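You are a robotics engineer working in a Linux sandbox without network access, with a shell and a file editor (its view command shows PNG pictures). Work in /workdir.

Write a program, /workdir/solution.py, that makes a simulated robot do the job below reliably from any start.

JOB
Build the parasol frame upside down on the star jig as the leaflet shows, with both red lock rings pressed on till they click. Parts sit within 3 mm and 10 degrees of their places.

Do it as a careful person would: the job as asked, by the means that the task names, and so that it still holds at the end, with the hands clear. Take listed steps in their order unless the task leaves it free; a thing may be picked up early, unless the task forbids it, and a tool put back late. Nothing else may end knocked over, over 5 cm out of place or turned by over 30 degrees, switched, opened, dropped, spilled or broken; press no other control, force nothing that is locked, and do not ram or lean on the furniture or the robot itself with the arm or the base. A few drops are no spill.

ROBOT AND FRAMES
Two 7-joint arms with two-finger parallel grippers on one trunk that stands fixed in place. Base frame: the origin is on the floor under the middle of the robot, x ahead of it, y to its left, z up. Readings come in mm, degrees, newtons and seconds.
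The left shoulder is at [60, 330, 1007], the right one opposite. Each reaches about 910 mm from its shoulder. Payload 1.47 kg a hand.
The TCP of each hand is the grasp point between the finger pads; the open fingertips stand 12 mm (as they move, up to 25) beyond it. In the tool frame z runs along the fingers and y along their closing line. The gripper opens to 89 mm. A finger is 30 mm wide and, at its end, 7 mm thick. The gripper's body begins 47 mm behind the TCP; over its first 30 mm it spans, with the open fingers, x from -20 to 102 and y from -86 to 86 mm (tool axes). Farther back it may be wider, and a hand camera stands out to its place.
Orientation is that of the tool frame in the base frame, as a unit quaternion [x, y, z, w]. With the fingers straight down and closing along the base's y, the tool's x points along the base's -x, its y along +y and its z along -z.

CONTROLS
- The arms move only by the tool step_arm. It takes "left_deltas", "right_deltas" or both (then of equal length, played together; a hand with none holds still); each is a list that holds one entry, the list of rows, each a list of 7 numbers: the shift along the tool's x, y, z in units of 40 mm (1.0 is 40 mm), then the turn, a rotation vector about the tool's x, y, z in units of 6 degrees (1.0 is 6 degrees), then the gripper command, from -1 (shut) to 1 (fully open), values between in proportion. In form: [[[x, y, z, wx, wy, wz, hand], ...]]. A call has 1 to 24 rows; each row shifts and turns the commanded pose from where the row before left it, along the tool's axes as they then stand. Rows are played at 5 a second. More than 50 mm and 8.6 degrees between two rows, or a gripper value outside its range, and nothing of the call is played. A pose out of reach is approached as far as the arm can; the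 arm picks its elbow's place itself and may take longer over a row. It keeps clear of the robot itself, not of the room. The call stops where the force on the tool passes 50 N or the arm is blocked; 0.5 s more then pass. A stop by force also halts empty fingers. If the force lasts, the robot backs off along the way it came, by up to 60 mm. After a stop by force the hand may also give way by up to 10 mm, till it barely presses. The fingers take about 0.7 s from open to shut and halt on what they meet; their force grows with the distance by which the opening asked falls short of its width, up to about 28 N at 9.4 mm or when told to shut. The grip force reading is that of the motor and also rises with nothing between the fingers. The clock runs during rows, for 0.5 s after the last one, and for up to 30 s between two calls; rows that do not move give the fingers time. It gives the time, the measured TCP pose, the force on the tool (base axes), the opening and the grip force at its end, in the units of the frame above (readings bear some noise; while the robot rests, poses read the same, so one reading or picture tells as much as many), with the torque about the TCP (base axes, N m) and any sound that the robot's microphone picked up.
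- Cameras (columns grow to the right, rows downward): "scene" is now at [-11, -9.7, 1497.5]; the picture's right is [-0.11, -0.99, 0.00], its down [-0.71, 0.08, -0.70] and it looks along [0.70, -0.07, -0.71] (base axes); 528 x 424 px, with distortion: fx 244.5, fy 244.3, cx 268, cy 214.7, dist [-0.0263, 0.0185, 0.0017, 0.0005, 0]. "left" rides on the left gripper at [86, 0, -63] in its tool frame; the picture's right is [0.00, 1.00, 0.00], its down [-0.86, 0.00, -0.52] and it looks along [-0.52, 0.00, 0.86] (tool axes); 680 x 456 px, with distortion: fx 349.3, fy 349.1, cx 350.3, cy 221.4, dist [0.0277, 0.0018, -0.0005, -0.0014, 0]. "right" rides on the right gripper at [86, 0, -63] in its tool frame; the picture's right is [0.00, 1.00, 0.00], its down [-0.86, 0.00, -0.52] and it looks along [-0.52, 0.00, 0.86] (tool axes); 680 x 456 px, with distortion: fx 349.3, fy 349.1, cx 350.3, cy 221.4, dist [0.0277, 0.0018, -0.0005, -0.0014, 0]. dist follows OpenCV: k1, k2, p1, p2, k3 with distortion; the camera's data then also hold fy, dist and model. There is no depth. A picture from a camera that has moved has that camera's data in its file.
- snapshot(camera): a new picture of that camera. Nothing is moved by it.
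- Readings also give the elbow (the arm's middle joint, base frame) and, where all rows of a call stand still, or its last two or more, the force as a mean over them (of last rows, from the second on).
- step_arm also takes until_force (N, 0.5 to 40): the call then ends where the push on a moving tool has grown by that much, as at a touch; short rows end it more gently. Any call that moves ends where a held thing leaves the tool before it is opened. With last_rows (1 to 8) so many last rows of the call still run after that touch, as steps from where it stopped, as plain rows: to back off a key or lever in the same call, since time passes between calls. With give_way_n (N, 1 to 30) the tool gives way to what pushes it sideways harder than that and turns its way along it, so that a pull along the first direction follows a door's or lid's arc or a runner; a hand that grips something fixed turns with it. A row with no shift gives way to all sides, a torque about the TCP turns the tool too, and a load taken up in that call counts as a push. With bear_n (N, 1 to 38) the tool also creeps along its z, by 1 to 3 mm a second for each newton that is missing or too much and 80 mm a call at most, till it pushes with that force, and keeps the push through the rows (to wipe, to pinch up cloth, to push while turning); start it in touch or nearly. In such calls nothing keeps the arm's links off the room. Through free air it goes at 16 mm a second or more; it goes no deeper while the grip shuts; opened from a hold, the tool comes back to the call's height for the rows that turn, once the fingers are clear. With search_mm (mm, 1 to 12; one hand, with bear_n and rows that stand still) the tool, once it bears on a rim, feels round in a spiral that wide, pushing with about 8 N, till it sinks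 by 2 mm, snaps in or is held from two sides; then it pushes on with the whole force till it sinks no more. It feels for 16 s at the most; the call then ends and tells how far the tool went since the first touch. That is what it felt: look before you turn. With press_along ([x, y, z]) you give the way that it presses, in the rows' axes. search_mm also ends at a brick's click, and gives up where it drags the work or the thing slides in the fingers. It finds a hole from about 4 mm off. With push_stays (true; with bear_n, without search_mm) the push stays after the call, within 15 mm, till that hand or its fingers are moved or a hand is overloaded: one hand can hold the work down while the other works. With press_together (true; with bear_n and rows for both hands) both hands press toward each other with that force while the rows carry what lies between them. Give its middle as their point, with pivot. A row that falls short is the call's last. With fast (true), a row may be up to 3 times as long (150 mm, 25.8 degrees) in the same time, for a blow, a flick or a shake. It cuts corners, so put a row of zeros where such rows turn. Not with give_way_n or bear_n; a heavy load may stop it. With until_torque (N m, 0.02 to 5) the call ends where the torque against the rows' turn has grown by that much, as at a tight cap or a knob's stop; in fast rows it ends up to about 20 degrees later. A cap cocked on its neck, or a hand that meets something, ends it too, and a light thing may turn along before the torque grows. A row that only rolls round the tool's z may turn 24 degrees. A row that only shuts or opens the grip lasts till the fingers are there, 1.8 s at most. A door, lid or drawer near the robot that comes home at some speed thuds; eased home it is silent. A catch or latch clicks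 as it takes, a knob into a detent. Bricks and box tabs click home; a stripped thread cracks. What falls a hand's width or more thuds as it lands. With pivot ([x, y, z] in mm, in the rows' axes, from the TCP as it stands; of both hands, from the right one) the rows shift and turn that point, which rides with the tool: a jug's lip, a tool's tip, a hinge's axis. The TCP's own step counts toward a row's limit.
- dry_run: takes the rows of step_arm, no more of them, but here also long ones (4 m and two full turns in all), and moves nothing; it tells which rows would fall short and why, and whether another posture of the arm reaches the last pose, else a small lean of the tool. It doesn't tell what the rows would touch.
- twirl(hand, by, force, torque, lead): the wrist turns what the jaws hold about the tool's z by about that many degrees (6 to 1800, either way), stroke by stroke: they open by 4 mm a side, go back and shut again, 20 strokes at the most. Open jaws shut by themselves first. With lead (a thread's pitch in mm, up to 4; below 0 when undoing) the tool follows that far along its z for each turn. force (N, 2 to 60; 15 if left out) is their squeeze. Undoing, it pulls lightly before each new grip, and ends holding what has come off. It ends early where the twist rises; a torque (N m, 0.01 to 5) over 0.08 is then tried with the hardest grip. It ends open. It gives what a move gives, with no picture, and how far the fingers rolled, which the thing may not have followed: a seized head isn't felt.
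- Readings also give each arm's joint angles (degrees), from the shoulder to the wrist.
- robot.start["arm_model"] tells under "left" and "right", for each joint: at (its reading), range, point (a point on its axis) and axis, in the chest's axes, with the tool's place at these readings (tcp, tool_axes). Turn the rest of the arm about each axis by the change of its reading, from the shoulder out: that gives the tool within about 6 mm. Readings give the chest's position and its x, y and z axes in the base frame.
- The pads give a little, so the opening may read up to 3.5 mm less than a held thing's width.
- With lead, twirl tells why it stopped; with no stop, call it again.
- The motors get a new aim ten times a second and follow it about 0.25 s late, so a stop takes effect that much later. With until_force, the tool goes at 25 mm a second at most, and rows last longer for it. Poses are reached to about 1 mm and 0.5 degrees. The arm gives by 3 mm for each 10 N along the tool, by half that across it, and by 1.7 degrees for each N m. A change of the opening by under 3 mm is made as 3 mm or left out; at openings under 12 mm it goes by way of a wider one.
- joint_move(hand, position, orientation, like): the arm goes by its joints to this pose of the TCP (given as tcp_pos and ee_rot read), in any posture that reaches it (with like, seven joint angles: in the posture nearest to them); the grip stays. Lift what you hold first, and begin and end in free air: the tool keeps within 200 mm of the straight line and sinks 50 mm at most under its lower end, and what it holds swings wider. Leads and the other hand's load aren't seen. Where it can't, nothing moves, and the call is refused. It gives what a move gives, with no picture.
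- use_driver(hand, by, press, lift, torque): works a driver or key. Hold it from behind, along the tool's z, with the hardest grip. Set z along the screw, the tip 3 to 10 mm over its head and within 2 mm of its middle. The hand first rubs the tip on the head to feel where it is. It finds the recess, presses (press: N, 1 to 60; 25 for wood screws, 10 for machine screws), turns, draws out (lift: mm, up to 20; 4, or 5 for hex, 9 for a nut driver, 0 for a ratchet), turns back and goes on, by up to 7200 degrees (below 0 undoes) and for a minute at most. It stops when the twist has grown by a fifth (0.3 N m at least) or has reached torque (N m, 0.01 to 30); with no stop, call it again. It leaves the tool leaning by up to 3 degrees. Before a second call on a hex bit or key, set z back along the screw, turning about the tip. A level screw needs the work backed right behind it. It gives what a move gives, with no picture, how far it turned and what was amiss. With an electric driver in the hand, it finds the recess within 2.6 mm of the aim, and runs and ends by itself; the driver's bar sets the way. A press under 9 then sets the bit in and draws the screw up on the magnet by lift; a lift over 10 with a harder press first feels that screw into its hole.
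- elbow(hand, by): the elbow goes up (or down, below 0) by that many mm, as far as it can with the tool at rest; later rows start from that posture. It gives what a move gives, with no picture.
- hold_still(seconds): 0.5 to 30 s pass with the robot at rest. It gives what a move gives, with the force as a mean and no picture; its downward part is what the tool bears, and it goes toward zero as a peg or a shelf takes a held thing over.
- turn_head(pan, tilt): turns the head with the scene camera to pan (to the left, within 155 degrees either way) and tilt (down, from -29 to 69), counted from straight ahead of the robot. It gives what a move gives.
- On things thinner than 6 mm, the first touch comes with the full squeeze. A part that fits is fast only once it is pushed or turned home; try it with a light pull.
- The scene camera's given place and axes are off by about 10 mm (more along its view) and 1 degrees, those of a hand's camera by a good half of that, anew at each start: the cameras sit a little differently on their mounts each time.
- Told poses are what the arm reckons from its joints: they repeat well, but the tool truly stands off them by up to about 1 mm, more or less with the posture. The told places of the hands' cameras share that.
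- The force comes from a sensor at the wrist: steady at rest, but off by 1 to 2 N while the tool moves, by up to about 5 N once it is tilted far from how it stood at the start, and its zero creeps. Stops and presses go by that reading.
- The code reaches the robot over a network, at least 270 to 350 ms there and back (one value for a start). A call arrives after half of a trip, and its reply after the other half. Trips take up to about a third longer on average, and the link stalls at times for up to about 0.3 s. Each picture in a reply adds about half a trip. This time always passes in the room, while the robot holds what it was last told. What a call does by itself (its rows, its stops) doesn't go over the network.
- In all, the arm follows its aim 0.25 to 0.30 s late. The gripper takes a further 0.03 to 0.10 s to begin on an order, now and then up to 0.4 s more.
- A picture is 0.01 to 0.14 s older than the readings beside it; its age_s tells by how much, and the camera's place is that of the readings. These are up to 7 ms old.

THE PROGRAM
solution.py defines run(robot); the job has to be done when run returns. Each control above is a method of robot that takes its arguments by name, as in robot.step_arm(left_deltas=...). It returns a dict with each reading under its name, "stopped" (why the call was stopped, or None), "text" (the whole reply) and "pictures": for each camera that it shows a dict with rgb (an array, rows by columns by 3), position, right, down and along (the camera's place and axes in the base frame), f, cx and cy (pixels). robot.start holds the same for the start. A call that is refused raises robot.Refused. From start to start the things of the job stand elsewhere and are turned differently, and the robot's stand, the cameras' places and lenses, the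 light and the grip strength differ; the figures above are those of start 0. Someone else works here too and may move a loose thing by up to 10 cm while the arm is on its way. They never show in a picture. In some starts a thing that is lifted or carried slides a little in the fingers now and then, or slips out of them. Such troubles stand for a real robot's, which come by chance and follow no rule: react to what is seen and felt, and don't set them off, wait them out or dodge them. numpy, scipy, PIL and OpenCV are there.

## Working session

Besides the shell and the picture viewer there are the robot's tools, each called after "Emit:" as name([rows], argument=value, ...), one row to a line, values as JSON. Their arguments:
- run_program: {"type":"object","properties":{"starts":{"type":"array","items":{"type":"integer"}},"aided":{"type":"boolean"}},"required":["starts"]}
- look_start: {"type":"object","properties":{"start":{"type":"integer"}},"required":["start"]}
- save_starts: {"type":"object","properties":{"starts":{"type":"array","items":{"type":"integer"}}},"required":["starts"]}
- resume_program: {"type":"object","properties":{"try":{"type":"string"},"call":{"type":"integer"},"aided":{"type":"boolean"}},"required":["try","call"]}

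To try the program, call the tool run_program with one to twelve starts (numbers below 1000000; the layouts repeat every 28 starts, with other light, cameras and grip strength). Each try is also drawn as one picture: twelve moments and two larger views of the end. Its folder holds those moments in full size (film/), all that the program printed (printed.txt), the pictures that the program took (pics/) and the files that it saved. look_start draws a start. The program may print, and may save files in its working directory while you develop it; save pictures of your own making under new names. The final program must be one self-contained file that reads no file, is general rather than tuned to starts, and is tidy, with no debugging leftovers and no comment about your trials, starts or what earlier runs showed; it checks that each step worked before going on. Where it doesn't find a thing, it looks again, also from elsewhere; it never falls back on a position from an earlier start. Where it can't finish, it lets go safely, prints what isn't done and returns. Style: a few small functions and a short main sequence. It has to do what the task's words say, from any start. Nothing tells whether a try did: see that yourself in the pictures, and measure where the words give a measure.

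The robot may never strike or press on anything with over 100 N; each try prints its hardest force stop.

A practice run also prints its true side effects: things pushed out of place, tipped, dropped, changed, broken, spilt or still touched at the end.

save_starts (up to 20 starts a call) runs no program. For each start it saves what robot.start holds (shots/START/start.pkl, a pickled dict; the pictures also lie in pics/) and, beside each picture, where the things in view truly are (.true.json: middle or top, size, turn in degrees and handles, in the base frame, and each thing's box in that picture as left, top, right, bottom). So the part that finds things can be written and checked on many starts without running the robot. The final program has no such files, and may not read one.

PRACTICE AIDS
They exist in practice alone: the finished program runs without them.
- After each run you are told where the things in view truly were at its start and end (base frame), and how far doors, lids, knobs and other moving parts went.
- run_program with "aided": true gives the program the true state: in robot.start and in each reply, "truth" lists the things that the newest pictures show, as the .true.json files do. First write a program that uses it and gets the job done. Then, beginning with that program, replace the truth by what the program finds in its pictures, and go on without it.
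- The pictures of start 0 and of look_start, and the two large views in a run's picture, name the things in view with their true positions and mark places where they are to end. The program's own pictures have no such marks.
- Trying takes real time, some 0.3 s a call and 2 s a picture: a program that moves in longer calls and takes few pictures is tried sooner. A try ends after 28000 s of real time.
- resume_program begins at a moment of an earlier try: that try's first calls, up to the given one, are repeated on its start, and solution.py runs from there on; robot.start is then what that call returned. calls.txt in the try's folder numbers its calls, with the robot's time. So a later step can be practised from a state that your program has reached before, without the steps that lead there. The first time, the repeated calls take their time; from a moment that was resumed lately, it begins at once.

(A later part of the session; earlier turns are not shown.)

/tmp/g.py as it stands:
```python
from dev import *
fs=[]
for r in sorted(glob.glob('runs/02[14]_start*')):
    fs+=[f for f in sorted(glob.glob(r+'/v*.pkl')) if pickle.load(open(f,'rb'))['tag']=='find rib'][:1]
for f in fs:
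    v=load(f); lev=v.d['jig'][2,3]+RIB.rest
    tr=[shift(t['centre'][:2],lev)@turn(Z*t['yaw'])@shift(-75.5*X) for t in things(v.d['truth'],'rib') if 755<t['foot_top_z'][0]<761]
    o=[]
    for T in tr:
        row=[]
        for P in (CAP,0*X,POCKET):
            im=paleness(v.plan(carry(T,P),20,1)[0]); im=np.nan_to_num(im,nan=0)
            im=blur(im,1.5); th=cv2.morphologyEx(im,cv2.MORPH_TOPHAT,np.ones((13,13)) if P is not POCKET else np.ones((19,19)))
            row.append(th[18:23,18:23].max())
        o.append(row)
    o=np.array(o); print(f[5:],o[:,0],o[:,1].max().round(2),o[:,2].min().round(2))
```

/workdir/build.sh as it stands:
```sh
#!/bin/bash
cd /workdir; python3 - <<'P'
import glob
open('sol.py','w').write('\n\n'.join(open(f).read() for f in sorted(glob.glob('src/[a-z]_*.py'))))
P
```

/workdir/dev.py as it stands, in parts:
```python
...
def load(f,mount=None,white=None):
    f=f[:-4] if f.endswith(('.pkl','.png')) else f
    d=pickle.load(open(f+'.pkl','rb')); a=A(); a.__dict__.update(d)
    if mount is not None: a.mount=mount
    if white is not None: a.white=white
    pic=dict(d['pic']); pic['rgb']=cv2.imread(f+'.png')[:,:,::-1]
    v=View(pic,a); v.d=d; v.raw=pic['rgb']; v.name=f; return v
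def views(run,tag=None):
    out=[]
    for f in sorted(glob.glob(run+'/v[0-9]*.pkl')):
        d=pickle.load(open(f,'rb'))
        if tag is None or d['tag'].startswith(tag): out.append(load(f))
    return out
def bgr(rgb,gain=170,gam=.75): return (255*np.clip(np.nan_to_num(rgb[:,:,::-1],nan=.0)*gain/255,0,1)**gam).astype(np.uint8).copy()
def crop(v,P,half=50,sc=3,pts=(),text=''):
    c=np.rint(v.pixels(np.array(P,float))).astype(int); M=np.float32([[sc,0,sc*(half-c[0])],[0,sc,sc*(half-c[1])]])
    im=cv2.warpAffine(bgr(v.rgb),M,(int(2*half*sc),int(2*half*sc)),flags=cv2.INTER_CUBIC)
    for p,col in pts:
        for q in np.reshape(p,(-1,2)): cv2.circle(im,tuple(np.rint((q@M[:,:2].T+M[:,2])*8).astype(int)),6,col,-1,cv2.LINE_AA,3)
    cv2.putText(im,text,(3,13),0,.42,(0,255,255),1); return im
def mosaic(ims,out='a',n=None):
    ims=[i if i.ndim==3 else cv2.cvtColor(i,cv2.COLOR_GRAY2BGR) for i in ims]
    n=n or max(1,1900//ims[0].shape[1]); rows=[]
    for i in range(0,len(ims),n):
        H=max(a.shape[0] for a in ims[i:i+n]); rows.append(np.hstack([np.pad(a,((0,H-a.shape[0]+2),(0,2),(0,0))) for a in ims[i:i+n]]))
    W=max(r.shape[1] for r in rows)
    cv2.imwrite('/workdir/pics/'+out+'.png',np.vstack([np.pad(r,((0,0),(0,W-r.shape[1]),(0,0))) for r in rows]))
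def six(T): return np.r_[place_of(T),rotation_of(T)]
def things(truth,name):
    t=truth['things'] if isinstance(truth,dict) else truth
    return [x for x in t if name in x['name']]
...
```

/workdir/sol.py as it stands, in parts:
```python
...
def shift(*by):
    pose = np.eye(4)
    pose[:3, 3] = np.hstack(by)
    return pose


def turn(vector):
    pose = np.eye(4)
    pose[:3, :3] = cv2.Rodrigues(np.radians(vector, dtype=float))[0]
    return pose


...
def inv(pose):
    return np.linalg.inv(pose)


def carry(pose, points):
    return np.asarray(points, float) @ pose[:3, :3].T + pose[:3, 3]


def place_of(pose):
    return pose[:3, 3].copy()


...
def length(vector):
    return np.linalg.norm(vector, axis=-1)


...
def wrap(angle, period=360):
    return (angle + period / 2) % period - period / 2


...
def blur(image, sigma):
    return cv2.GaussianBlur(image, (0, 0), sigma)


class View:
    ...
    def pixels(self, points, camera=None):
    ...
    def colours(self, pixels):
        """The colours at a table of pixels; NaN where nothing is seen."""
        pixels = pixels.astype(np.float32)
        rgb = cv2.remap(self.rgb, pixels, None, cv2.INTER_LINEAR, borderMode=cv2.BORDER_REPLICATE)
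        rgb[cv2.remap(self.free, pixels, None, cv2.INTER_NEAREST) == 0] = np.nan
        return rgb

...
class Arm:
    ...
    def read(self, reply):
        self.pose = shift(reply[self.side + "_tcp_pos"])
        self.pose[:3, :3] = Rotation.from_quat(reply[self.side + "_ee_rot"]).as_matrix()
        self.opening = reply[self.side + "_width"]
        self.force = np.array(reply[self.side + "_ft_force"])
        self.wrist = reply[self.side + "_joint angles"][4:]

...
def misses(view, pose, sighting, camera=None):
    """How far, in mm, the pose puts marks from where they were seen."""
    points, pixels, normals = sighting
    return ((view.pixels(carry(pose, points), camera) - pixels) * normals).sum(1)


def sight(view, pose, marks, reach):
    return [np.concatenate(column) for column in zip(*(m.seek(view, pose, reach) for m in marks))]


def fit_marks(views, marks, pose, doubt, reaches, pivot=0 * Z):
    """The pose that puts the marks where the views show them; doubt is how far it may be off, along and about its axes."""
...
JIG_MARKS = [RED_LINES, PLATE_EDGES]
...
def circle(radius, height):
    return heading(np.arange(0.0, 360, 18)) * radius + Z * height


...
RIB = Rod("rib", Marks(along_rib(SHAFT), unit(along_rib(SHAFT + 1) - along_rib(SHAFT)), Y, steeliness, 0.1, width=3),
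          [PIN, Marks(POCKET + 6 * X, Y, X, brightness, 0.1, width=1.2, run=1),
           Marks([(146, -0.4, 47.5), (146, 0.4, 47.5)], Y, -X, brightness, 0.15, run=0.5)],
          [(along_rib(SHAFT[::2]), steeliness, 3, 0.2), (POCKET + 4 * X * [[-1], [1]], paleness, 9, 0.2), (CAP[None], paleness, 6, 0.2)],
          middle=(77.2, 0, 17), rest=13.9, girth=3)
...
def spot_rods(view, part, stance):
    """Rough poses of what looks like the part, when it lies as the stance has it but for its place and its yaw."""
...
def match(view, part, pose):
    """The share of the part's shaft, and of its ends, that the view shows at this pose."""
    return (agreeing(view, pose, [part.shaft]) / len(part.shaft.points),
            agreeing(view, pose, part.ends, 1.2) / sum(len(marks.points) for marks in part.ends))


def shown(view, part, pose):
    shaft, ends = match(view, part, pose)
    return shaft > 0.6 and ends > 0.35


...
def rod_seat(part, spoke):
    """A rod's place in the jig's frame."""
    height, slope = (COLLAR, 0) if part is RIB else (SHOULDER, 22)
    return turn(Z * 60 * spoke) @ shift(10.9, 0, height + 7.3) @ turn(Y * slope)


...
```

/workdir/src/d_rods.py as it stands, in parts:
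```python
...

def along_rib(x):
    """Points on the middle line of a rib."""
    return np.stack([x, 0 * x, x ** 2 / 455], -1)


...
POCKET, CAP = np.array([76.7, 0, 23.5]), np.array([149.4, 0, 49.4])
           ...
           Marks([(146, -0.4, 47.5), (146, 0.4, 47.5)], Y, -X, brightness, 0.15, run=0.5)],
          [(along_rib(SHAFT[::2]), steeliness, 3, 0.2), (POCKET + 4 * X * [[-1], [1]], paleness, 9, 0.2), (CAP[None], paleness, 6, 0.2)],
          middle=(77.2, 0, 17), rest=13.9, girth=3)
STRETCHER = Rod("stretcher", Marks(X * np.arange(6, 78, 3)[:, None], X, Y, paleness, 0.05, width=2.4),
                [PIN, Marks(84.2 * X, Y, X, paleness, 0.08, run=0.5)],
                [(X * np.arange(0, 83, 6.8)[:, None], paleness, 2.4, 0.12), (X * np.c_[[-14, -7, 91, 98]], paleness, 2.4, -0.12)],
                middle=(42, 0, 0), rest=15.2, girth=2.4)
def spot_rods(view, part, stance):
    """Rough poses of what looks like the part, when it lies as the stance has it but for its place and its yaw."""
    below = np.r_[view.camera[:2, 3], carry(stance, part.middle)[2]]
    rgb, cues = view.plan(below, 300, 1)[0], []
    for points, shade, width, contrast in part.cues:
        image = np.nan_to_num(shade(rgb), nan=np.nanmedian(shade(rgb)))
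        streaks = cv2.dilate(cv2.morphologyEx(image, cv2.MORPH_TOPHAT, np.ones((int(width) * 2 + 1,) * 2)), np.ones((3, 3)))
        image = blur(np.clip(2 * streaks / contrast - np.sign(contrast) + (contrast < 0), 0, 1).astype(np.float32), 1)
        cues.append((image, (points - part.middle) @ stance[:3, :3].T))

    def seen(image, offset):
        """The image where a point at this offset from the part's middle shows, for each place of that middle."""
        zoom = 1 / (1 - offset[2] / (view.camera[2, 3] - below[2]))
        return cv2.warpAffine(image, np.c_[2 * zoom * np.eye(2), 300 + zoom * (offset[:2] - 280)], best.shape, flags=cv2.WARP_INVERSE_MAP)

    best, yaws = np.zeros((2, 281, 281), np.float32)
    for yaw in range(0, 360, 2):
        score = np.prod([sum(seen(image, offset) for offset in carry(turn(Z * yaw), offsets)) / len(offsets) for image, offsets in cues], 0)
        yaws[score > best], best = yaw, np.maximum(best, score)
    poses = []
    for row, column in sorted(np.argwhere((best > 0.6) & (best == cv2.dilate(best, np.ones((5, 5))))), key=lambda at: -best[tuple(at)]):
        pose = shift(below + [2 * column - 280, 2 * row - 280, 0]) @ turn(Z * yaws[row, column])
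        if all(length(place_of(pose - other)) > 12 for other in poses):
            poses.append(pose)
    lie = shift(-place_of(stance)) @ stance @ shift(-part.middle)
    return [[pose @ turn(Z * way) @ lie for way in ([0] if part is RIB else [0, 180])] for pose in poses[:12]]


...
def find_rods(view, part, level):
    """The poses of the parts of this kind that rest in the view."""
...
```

```bash
cd /workdir && sed -i 's/im=paleness(v.plan(carry(T,P),20,1)\[0\])/im=v.plan(carry(T,P),20,1)[0].min(-1)/; s/blur(im,1.5)/blur(im,1.2)/; s/row.append(th\[18:23,18:23\].max())/row+=[th[18:23,18:23].max(),im[18:23,18:23].max()]/; s/print(f\[5:\],.*/print(f[5:],o.min(0),o.max(0))/' /tmp/g.py && python3 /tmp/g.py
```

```text
021_start25/v012.pkl [0.6  1.14 0.13 0.58 0.39 0.9 ] [0.64 1.18 0.29 0.67 0.48 0.96]
021_start6/v013.pkl [0.72 1.3  0.14 0.57 0.45 0.98] [0.79 1.36 0.25 0.67 0.55 1.05]
024_start10/v012.pkl [0.69 1.29 0.18 0.67 0.51 1.03] [0.76 1.35 0.32 0.82 0.69 1.12]
024_start13/v012.pkl [0.42 0.79 0.14 0.59 0.47 0.92] [0.72 1.24 0.25 0.73 0.54 1.02]
024_start16/v012.pkl [0.7  1.27 0.23 0.62 0.41 0.95] [0.79 1.35 0.4  0.82 0.55 1.03]
024_start18/v012.pkl [0.63 1.19 0.19 0.59 0.4  0.88] [0.72 1.26 0.3  0.72 0.62 0.99]
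024_start2/v012.pkl [0.65 1.2  0.18 0.58 0.34 0.84] [0.75 1.28 0.31 0.74 0.49 0.96]
024_start23/v012.pkl [0.63 1.16 0.19 0.56 0.51 0.99] [0.75 1.29 0.29 0.74 0.65 1.09]
024_start25/v012.pkl [0.57 1.12 0.08 0.58 0.39 0.9 ] [0.65 1.17 0.29 0.64 0.55 1.02]
024_start27/v012.pkl [0.58 1.15 0.14 0.6  0.6  1.11] [0.62 1.19 0.36 0.72 0.68 1.18]
024_start5/v012.pkl [0.   0.   0.24 0.66 0.4  0.93] [0.73 1.26 0.34 0.82 0.55 1.01]
024_start9/v012.pkl [0.6  1.08 0.19 0.6  0.39 0.85] [0.69 1.18 0.37 0.77 0.46 0.92]
```

```bash
cd /workdir && python3 - <<'E'
s=open('src/d_rods.py').read()
s=s.replace("(POCKET + 4 * X * [[-1], [1]], paleness, 9, 0.2), (CAP[None], paleness, 6, 0.2)]","(POCKET + 4 * X * [[-1], [1]], whiteness, 9, 0.33), (CAP[None], whiteness, 7, 0.65)]")
s=s.replace("image = np.nan_to_num(shade(rgb), nan=np.nanmedian(shade(rgb)))","image = blur(np.nan_to_num(shade(rgb), nan=np.nanmedian(shade(rgb))), width / 6)")
s=s.replace('''def along_rib(''','''def whiteness(rgb):
    return rgb.min(-1)


def along_rib(''')
open('src/d_rods.py','w').write(s)
E
./build.sh; python3 t_find.py rib; python3 t_find.py str
```

```text
021_start25/v022.pkl 4 3 []
024_start13/v012.pkl 6 5 []
024_start27/v020.pkl 4 3 []
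024_start5/v012.pkl 6 4 []
024_start9/v012.pkl 6 5 []
171 177 [ 0.03 -0.17 -0.18  0.96  0.95] [0.85 0.96 0.41 0.04 0.11] [-2.32 -2.28 -1.71  0.84  0.4 ]
74 74 [ 0.72  0.02 -0.1   1.    1.  ] [0.98 0.83 0.29 0.   0.  ] [-0.91 -1.69 -0.5   1.    1.  ]
```

```bash
cd /workdir && cat > /tmp/v.py <<'E'
from dev import *
for f in ('021_start25/v022','024_start13/v012','024_start27/v020','024_start5/v012','024_start9/v012'):
    v=load('runs/'+f); lev=v.d['jig'][2,3]+RIB.rest
    tr=[shift(t['centre'][:2],lev)@turn(Z*t['yaw'])@shift(-75.5*X) for t in things(v.d['truth'],'rib') if 755<t['foot_top_z'][0]<761]
    S=[w[0] for w in spot_rods(v,RIB,shift(Z*lev))]
    print(f,len(S))
    for T in tr:
        p=min(S,key=lambda p:length(place_of(p-T))); q=fit_marks([v],RIB.marks,p,[4,4,0,0,0,6],(5,3,2))
        if not shown(v,RIB,q) or length(place_of(q-T))>5: print('  ',six(inv(T)@p)[[0,1,5]],six(inv(T)@q)[[0,1,5]],match(v,RIB,q),v.pixels(carry(T,CAP)))
E
python3 /tmp/v.py
```

```text
021_start25/v022 3
   [-1.02 26.24  0.  ] [-0.94 26.48  0.14] (1.0, 0.8) [402.66  42.27]
024_start13/v012 5
   [ 0.32 28.56 -2.  ] [ 0.92 25.26 -0.38] (0.84, 1.0) [244.93   0.91]
024_start27/v020 3
   [-0.59 55.14 -2.  ] [-1.3  54.44 -1.61] (0.92, 1.0) [472.01  51.86]
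024_start5/v012 4
   [ 0.42 23.86  1.  ] [ 1.87 24.23  0.73] (0.92, 1.0) [162.25  -0.5 ]
   [ 0.87 49.86  1.  ] [ 2.33 50.23  0.73] (0.92, 1.0) [181.68 -29.29]
024_start9/v012 5
   [ 2.17 26.41  0.  ] [ 0.93 27.2  -0.09] (0.92, 1.0) [471.85  18.1 ]
```

```bash
cd /workdir && cat > /tmp/v.py <<'E'
from dev import *
mosaic([bgr(load('runs/'+f).rgb)[:260,200:600] for f in ('021_start25/v022','024_start27/v020','024_start9/v012')],'a',3)
E
python3 /tmp/v.py
```

```text
(no output)
```

View /workdir/pics/a.png

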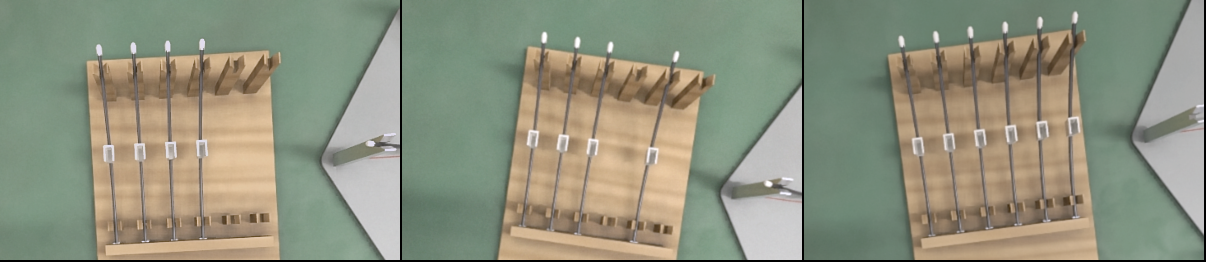

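```bash
cd /workdir && sed -i 's/(best > 0.6) &/(best > 0.4) \&/' src/d_rods.py && ./build.sh && python3 t_find.py rib; python3 t_find.py str; cat > /tmp/v.py <<'E'
from dev import *
from multiprocessing import Pool
# false positives in other views
fs=[]
for r in sorted(glob.glob('runs/02[14]_start*')):
    fs+=[f for f in sorted(glob.glob(r+'/v*.pkl')) if pickle.load(open(f,'rb'))['tag'] in ('over','find runner','find ring') ][:3]
def one(f):
    v=load(f); out=[]
    for part,off in ((RIB,75.5),(STRETCHER,42)):
        for p in find_rods(v,part,745.8+part.rest):
            c=carry(p,off*X); t=[length(np.array(t['centre'][:2])-c[:2]) for t in things(v.d['truth'],part.name)]
            if min(t+[99])>12: out.append((part.name,c.round(),np.round(match(v,part,p),2)))
    return f,out
with Pool(2) as p:
    for f,o in p.map(one,fs):
        if o: print(f,o)
print(len(fs))
E
python3 /tmp/v.py
```

```text
024_start13/v012.pkl 6 5 []
024_start5/v012.pkl 6 4 []
174 177 [ 0.02 -0.15 -0.19  0.96  0.95] [0.88 0.96 0.42 0.04 0.11] [-2.89 -2.28 -1.71  0.84  0.4 ]
74 74 [ 0.72  0.02 -0.1   1.    1.  ] [0.98 0.83 0.29 0.   0.  ] [-0.91 -1.69 -0.5   1.    1.  ]
runs/024_start9/v000.pkl [('rib', array([678., 200., 760.]), array([0.92, 1.  ])), ('rib', array([679., 226., 760.]), array([0.88, 0.4 ])), ('rib', array([679., 252., 760.]), array([0.92, 0.4 ])), ('rib', array([679., 148., 760.]), array([0.96, 0.6 ])), ('rib', array([679., 174., 760.]), array([0.92, 0.6 ]))]
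16
```

```bash
cd /workdir && cat > t_spoke.py <<'E'
from dev import *
from multiprocessing import Pool
def one(f):
    v=load(f); _,name,k=v.d['tag'].split(); k=int(k); part=RIB if name=='rib' else STRETCHER
    jig=fit_marks([v],JIG_MARKS,v.d['jig'],[4,4,2,.3,.3,1],(9,4,2)); seat=jig@rod_seat(part,k)
    p=fit_marks([v],part.marks,seat,[4,4,0,0,0,3],(7,4,2)); s=sight(v,p,part.ends,2.5)
    pts=[(v.pixels(carry(seat,[(0,-3,0),(0,3,0),(30,0,2 if part is RIB else 0)])),(0,0,255))]
    return f,name,k,six(inv(seat)@p)[[0,1,5]],match(v,part,p),s[0][:,0],misses(v,p,s),crop(v,place_of(seat),half=30,sc=3,pts=pts,text=f[9:]+name[0])
fs=[]
for r in sys.argv[1:]:
    fs+=[f for f in sorted(glob.glob('runs/'+r+'/v*.pkl')) if pickle.load(open(f,'rb'))['tag'].startswith(('after rib','after str'))]
with Pool(2) as p: res=p.map(one,fs)
for r in res: print(r[0][9:-4],r[1][:3],r[2],r[3].round(1),np.round(r[4],1),r[5].round(),r[6].round(1))
mosaic([r[-1] for r in res],'a',10)
E
python3 t_spoke.py 024_start{10,5,25} 021_start6
```

```text
start10/v015 rib 0 [-1.1 -0.2  0.1] [1. 1.] [  0.   0.  83. 146. 146.] [-0.1  0.2  1.   0.1  0.1]
start10/v019 rib 1 [-1.  -0.3  0.2] [0.8 0.6] [ 0.  0. 83.] [-0.  -0.2  0.4]
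start10/v023 rib 2 [-0.6  0.1  0. ] [1. 1.] [  0.   0.  83. 146. 146.] [-0.2 -0.1  0.9 -0.1 -0.1]
start10/v027 rib 3 [ 0.3  0.2 -0.3] [0.8 1. ] [  0.   0.  83. 146. 146.] [0.3 0.  0.6 0.5 0.5]
start10/v031 rib 4 [-0.8 -0.3 -0.1] [1. 1.] [  0.   0.  83. 146. 146.] [0.1 0.1 0.4 0.5 0.5]
start10/v038 rib 5 [-1.4 -0.2  0.1] [1. 1.] [  0.   0.  83. 146. 146.] [0.2 0.1 0.5 0.4 0.3]
start10/v060 str 0 [-0.9 -0.2  1.4] [0.3 0.7] [0. 0.] [ 0.1 -0.1]
start10/v064 str 1 [ 0.5 -0.3  1.4] [0.3 0.7] [0. 0.] [ 0.1 -0.1]
start10/v068 str 2 [ 0.5 -0.1 -0.2] [1. 1.] [ 0.  0. 84.] [ 0.   0.1 -1.1]
start10/v072 str 3 [ 0.9  0.  -0.5] [0.3 1. ] [ 0.  0. 84.] [ 0.   0.1 -1. ]
start10/v076 str 4 [ 0.4 -0.1 -0.2] [0.7 1. ] [ 0.  0. 84.] [ 0.1 -0.  -0.9]
start10/v080 str 5 [ 0.4 -0.5 -0.4] [0.5 1. ] [ 0.  0. 84.] [-0.   0.5 -0.3]
start5/v015 rib 0 [-0.9 -1.8  0.6] [1. 1.] [  0.   0.  83. 146. 146.] [ 0.4 -0.   0.5  0.8  0.7]
start5/v019 rib 1 [-0.9 -1.5  0.7] [0.6 0.6] [ 0.  0. 83.] [ 0.  -0.2  0.5]
start5/v023 rib 2 [-1.1 -1.5  0.6] [1. 1.] [  0.   0.  83. 146. 146.] [ 0.3 -0.   0.7  0.2  0.1]
start5/v029 rib 3 [ 0.3 -0.6  0.3] [0.9 1. ] [  0.   0.  83. 146. 146.] [ 0.2 -0.   0.5  0.7  0.6]
start5/v035 rib 4 [ 0.6 -0.8  0.1] [1. 1.] [  0.   0.  83. 146. 146.] [0.1 0.  0.3 0.9 1. ]
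start25/v015 rib 0 [-1.  -0.1  0. ] [1. 1.] [  0.   0.  83. 146. 146.] [ 0.2 -0.1  0.3  1.   0.9]
start25/v019 rib 1 [-0.8 -0.4  0.1] [0.8 0.6] [ 0.  0. 83.] [-0.2  0.   0.4]
start25/v023 rib 2 [ 1.1 -0.1 -0.1] [1. 1.] [  0.   0.  83. 146. 146.] [-0.1  0.4  0.4  1.   1.1]
start6/v017 rib 0 [-0.1  0.2 -0.2] [1.  0.8] [  0.   0.  83. 146. 146.] [-0.2  0.9  1.2  0.1 -0.1]
start6/v022 rib 1 [-0.2 -0.4  0.4] [0.8 0.6] [ 0.  0. 83.] [-0.1 -0.   0.3]
start6/v027 rib 2 [-0.2 -0.1  0.1] [1. 1.] [  0.   0.  83. 146. 146.] [-0.1  0.3  0.2  0.9  0.9]
start6/v032 rib 3 [-0.8 -0.7  0.4] [0.8 1. ] [  0.   0.  83. 146. 146.] [0.  0.2 0.5 0.6 0.6]
start6/v037 rib 4 [-0.5  0.3 -0. ] [1. 1.] [  0.   0.  83. 146. 146.] [0.  0.1 0.3 0.8 0.7]
start6/v042 rib 5 [-0.6 -0.6  0.3] [1.  0.6] [ 0.  0. 83.] [-0.1 -0.1  0.2]
start6/v065 str 0 [-0.1  0.  -1.4] [0.2 1. ] [ 0.  0. 84.] [ 0.1 -0.  -0.6]
start6/v070 str 1 [-0.8  0.3 -0.4] [0.3 1. ] [ 0.  0. 84.] [ 0.   0.1 -0.5]
start6/v075 str 2 [ 0.1  0.  -0.1] [1. 1.] [ 0.  0. 84.] [ 0.   0.1 -0.9]
start6/v080 str 3 [ 0.9 -0.1  1.4] [0.2 0.7] [0. 0.] [ 0.2 -0. ]
start6/v085 str 4 [-0.2 -0.2  0.2] [0.6 1. ] [ 0.  0. 84.] [ 0.1  0.  -0.7]
start6/v090 str 5 [ 0.3 -0.4  0.4] [0.7 1. ] [ 0.  0. 84.] [ 0.   0.  -0.8]
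```

View /workdir/pics/a.png

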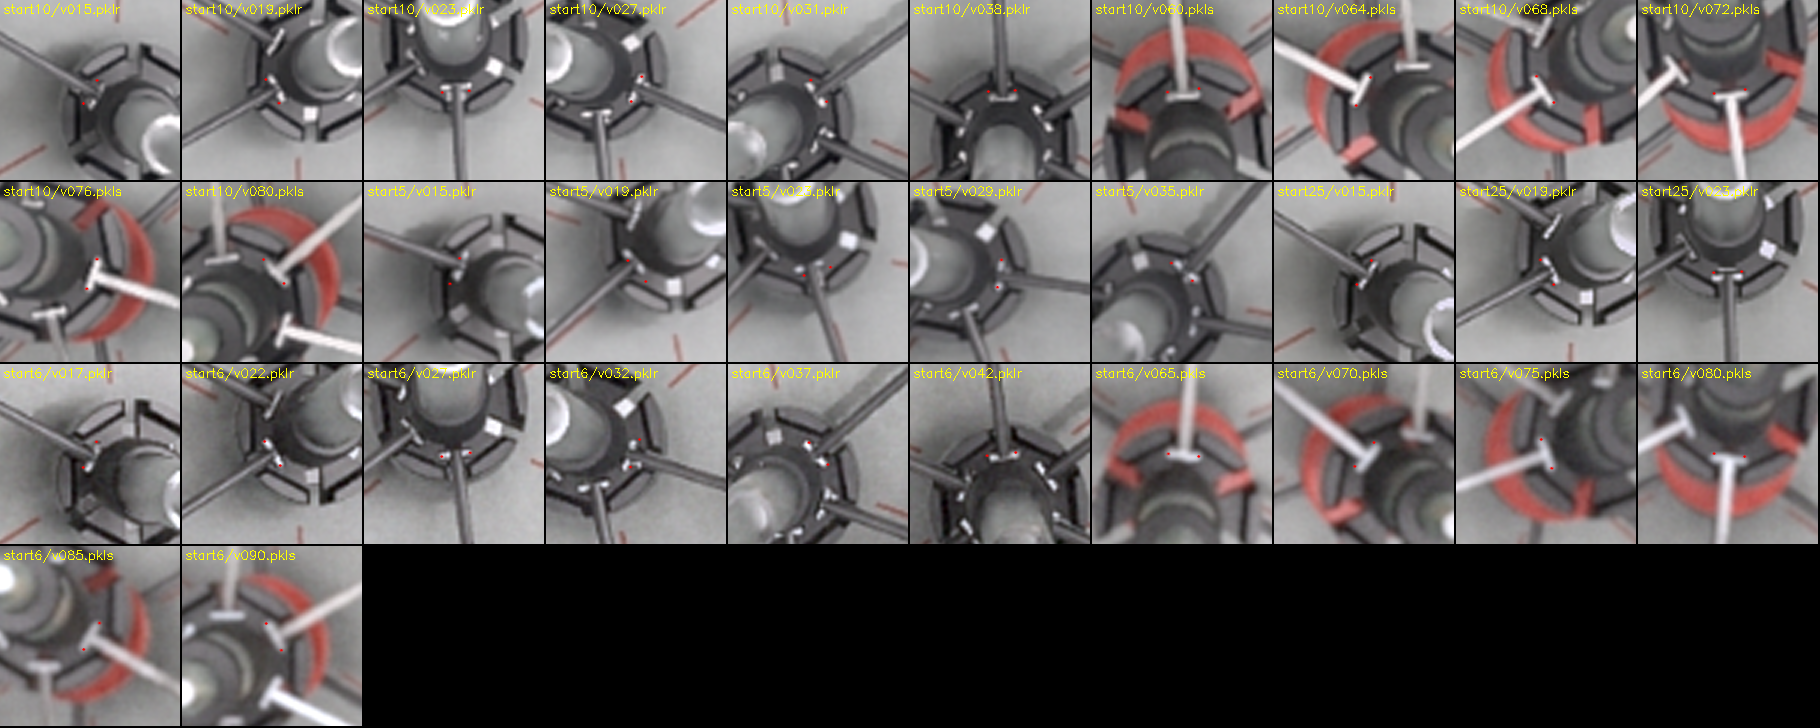

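```bash
cd /workdir && cat > /tmp/v.py <<'E'
from dev import *
ims=[]
for r in ('024_start10','021_start6'):
  for v in views('runs/'+r,'after stretcher'):
    k=int(v.d['tag'].split()[-1]); jig=fit_marks([v],JIG_MARKS,v.d['jig'],[4,4,2,.3,.3,1],(9,4,2)); seat=jig@rod_seat(STRETCHER,k)
    g=np.arange(-5,100,.125)[None,:,None]*X+np.arange(-8,8,.125)[:,None,None]*Y
    ims.append(bgr(v.colours(v.pixels(carry(seat,g))),gam=1))
mosaic(ims,'a',2)
E
python3 /tmp/v.py
```

```text
(no output)
```

View /workdir/pics/a.png

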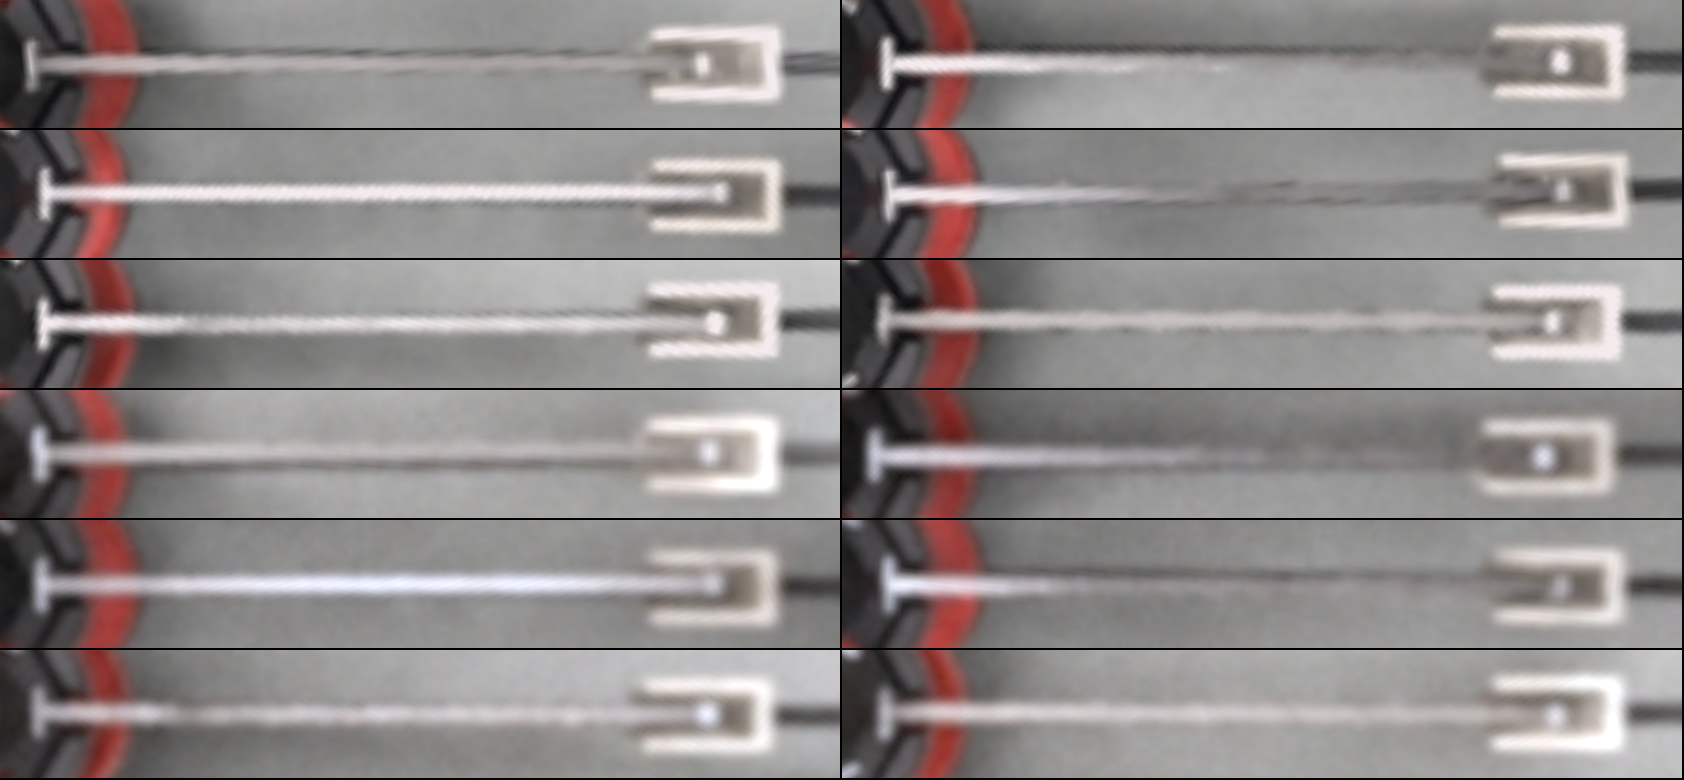

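```bash
cd /workdir && cat > t_moved.py <<'E'
from dev import *
for r in sys.argv[1:]:
    prev={}; out=[]
    for f in sorted(glob.glob(r+'/v*.pkl')):
        d=pickle.load(open(f,'rb'))
        if not d['truth']: continue
        T=d['truth']['things'] if isinstance(d['truth'],dict) else d['truth']
        cur={}
        for t in T: cur.setdefault(t['name'],[]).append(t)
        for n,ts in cur.items():
            if len(ts)!=1 or 'centre' not in ts[0] or any(w in n for w in ('ring',)) or n.split()[-1] in('rib','stretcher'): continue
            c=np.array(ts[0]['centre'])
            if n in prev and length(c-prev[n])>5 and not any(w in d['tag'] and w in n for w in('notch','runner')): out.append((f[-8:-4],d['tag'],n,(c-prev[n]).round().tolist()))
            prev[n]=c
    print(r,out)
E
python3 t_moved.py runs/02[14]_* runs/01[012]_* | grep -v '\[\]$' | cut -c1-400; python3 -c "
import pickle;d=pickle.load(open('runs/024_start2/v012.pkl','rb'));T=d['truth'];T=T['things'] if isinstance(T,dict) else T
for t in T: print({k:v for k,v in t.items() if k in('name','centre','size','yaw')})"
```

```text
{'name': 'star jig', 'centre': [665.0, 35.0, 797.0], 'size': [320.0, 281.0, 114.0], 'yaw': -90.0}
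{'name': 'wide notch', 'centre': [665.0, 35.0, 770.0], 'size': [33.0, 33.0, 20.0], 'yaw': -30.0}
{'name': 'wide runner', 'centre': [489.0, -316.0, 758.0], 'size': [33.0, 33.0, 36.0], 'yaw': 72.0}
{'name': 'curved rib', 'centre': [671.0, 380.0, 785.0], 'size': [153.0, 8.0, 54.0], 'yaw': -2.0}
{'name': 'silver stretcher', 'centre': [726.0, -193.0, 761.0], 'size': [86.0, 7.0, 4.0], 'yaw': 9.0}
{'name': 'curved rib', 'centre': [670.0, 354.0, 785.0], 'size': [153.0, 8.0, 54.0], 'yaw': -2.0}
{'name': 'silver stretcher', 'centre': [729.0, -219.0, 761.0], 'size': [86.0, 7.0, 4.0], 'yaw': 9.0}
{'name': 'curved rib', 'centre': [670.0, 328.0, 785.0], 'size': [153.0, 8.0, 54.0], 'yaw': -2.0}
{'name': 'silver stretcher', 'centre': [733.0, -245.0, 761.0], 'size': [86.0, 7.0, 4.0], 'yaw': 9.0}
{'name': 'curved rib', 'centre': [669.0, 302.0, 785.0], 'size': [153.0, 8.0, 54.0], 'yaw': -2.0}
{'name': 'silver stretcher', 'centre': [737.0, -271.0, 761.0], 'size': [86.0, 7.0, 4.0], 'yaw': 9.0}
{'name': 'curved rib', 'centre': [668.0, 276.0, 785.0], 'size': [153.0, 8.0, 54.0], 'yaw': -2.0}
{'name': 'silver stretcher', 'centre': [741.0, -296.0, 761.0], 'size': [86.0, 7.0, 4.0], 'yaw': 9.0}
{'name': 'curved rib', 'centre': [667.0, 250.0, 785.0], 'size': [153.0, 8.0, 54.0], 'yaw': -2.0}
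{'name': 'silver stretcher', 'centre': [745.0, -322.0, 761.0], 'size': [86.0, 7.0, 4.0], 'yaw': 9.0}
{'name': 'red lock ring', 'centre': [528.0, 307.0, 753.0], 'size': [33.0, 33.0, 8.0], 'yaw': 149.0}
```

```bash
cd /workdir && ls shots | tr '\n' ' '; ls shots/13 shots/13/pics; cat > /tmp/v.py <<'E'
from dev import *
for r in sorted(glob.glob('runs/02[14]_*')):
    s=r.split('start')[1]; st={}
    for f in glob.glob(f'shots/{s}/**/*.true.json',recursive=True):
        T=json.load(open(f)); T=T['things'] if isinstance(T,dict) else T
        for t in T:
            if any(w in t['name'] for w in('ring','notch','runner')): st[(t['name'][-6:],tuple(t['centre']))]=t.get('tilt')
    lat={}
    for f in sorted(glob.glob(r+'/v*.pkl')):
        d=pickle.load(open(f,'rb')); T=d['truth'] or []; T=T['things'] if isinstance(T,dict) else T
        for t in T:
            if any(w in t['name'] for w in('ring','notch','runner')) and t['centre'][2]<768:
                k=(t['name'][-6:],tuple(t['centre']))
                if all(length(np.array(k[1])-q[1])>4 for q in list(st)+list(lat)): lat[k]=(f[-8:-4],d['tag'])
    print(s,st,'LATER',lat)
E
python3 /tmp/v.py | sed 's/\.0//g'
```

```text
0 1 10 11 12 13 14 15 16 17 18 19 2 20 21 22 23 24 25 26 27 3 4 5 6 7 8 9 shots/13:
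pics
start.pkl

shots/13/pics:
000_left.json
000_left.png
000_left.true.json
000_right.json
000_right.png
000_right.true.json
000_scene.json
000_scene.png
000_scene.true.json
25 {(' notch', (451, 236, 750)): 0, ('runner', (539, -413, 758)): 0, ('k ring', (458, 373, 744)): 0} LATER {}
6 {(' notch', (351, 327, 752)): 17, ('runner', (610, -281, 762)): 33, ('k ring', (392, 264, 753)): 0} LATER {}
10 {(' notch', (511, 302, 755)): 29, ('runner', (494, -334, 758)): 0, ('k ring', (671, 273, 753)): 0, ('k ring', (600, -321, 753)): 0} LATER {}
13 {(' notch', (298, 235, 759)): 0, ('runner', (482, -406, 767)): 0, ('k ring', (414, 222, 753)): 0} LATER {}
16 {(' notch', (484, 228, 759)): 0, ('runner', (458, -493, 762)): 34, ('k ring', (461, 113, 749)): 20} LATER {}
18 {(' notch', (540, 99, 759)): 0, ('runner', (560, -466, 767)): 0, ('k ring', (673, 144, 753)): 0} LATER {}
2 {(' notch', (541, 420, 752)): 17, ('runner', (489, -316, 758)): 0, ('k ring', (528, 307, 753)): 0} LATER {}
23 {(' notch', (554, 275, 756)): 35, ('runner', (535, -377, 758)): 0, ('k ring', (713, 318, 753)): 0} LATER {(' notch', (675, 45, 756)): ('v010', 'inhand notch')}
25 {(' notch', (451, 236, 750)): 0, ('runner', (539, -413, 758)): 0, ('k ring', (458, 373, 744)): 0} LATER {}
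27 {(' notch', (502, 419, 750)): 0, ('runner', (523, -321, 758)): 0, ('k ring', (520, 334, 750)): 24} LATER {}
5 {(' notch', (353, 271, 750)): 0, ('runner', (344, -254, 758)): 0, ('k ring', (381, 382, 753)): 0} LATER {}
9 {(' notch', (550, 265, 759)): 0, ('runner', (514, -334, 758)): 0, ('k ring', (501, 163, 744)): 0, ('k ring', (602, -311, 753)): 0} LATER {}
```

```bash
cd /workdir && cat > t_yaw.py <<'E'
from dev import *
for r in sys.argv[1:]:
    o=[];last=None
    for f in sorted(glob.glob(r+'/v*.pkl')):
        d=pickle.load(open(f,'rb'))
        if not d['truth']: continue
        j=things(d['truth'],'jig')
        if not j: continue
        cur=[]
        for n in('notch','runner'):
            t=things(d['truth'],n)
            if t and length(np.array(t[0]['centre'][:2])-j[0]['centre'][:2])<5: cur.append('%s%+d'%(n[0],wrap(t[0]['yaw']-j[0]['yaw'],60)))
        cur=' '.join(cur)+' j%d,%d,%d'%(*j[0]['centre'][:2],j[0]['yaw'])
        if cur!=last: o.append(d['tag'].replace('stretcher','str').replace('inhand','in')+': '+cur)
        last=cur
    print(r[5:],' | '.join(o))
E
python3 t_yaw.py runs/024_start{10,27,5,9} runs/021_start6
```

```text
024_start10 over:  j665,-65,-90 | in notch: n+0 j665,-65,-90 | after rib 1: n-3 j665,-65,-90 | after rib 2: n-2 j665,-65,-90 | after rib 3: n+0 j665,-65,-90 | after ring: n-2 j665,-65,-90 | in runner: n-2 r+0 j665,-65,-90 | after str 0: n-2 r+1 j665,-65,-90 | after str 1: n-2 r-1 j665,-65,-90 | after str 3: n-2 r+0 j665,-65,-90 | after str 5: n-2 r-2 j665,-65,-90 | after ring: n-9 r-3 j665,-65,-90
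024_start27 over:  j665,85,-90 | in notch: n+0 j665,85,-90 | after rib 0: n+5 j665,85,-90 | after rib 1: n+7 j665,85,-90
024_start5 over:  j446,35,98 | in notch: n-1 j446,35,98 | after notch: n+0 j446,35,98 | after rib 0: n-6 j446,35,98 | after rib 3: n-3 j446,35,98
024_start9 over:  j665,-65,-90 | in notch: n+0 j665,-65,-90 | after rib 0: n-1 j665,-65,-90
021_start6 over:  j515,-15,-90 | in notch: n+0 j515,-15,-90 | in rib 0: n-1 j515,-15,-90 | in rib 2: n+0 j515,-15,-90 | in rib 3: n-1 j515,-15,-90 | in rib 4: n+0 j515,-15,-90 | in rib 5: n-1 j515,-15,-90 | after ring: n+0 j515,-15,-90 | in runner: n+0 r+0 j515,-15,-90 | after str 2: n+0 r-1 j515,-15,-90 | in str 3: n+0 r+0 j515,-15,-90 | after ring: n+0 r-2 j515,-15,-90
```

```bash
cd /workdir && cat > /tmp/v.py <<'E'
from dev import *
ims=[]
for r in ('024_start27','024_start25'):
    v=views('runs/'+r,'find notch')[0]
    im=cv2.resize(bgr(v.rgb,gam=.5),None,fx=2.5,fy=2.5,interpolation=cv2.INTER_CUBIC)
    for side in(-1,1):
        for x in(-15,15):
            for y,z in((0,11.5),(7,11.5),(0,-20)):
                q=(v.pixels(carry(v.tool,[x,side*(44.4+y),z]))+.5)*2.5-.5; cv2.circle(im,tuple(np.rint(q).astype(int)),3,(0,0,255) if x>0 else (0,255,255),-1)
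    ims.append(im[720:])
    print(six(v.d['mount']),v.d['opening'])
mosaic(ims,'a',1)
E
python3 /tmp/v.py
```

```text
[ 2.13 -0.37 -8.85 -0.27 -0.11  1.13] 88.8
[-1.47 -1.29  0.41  0.08 -0.35  0.36] 88.8
```

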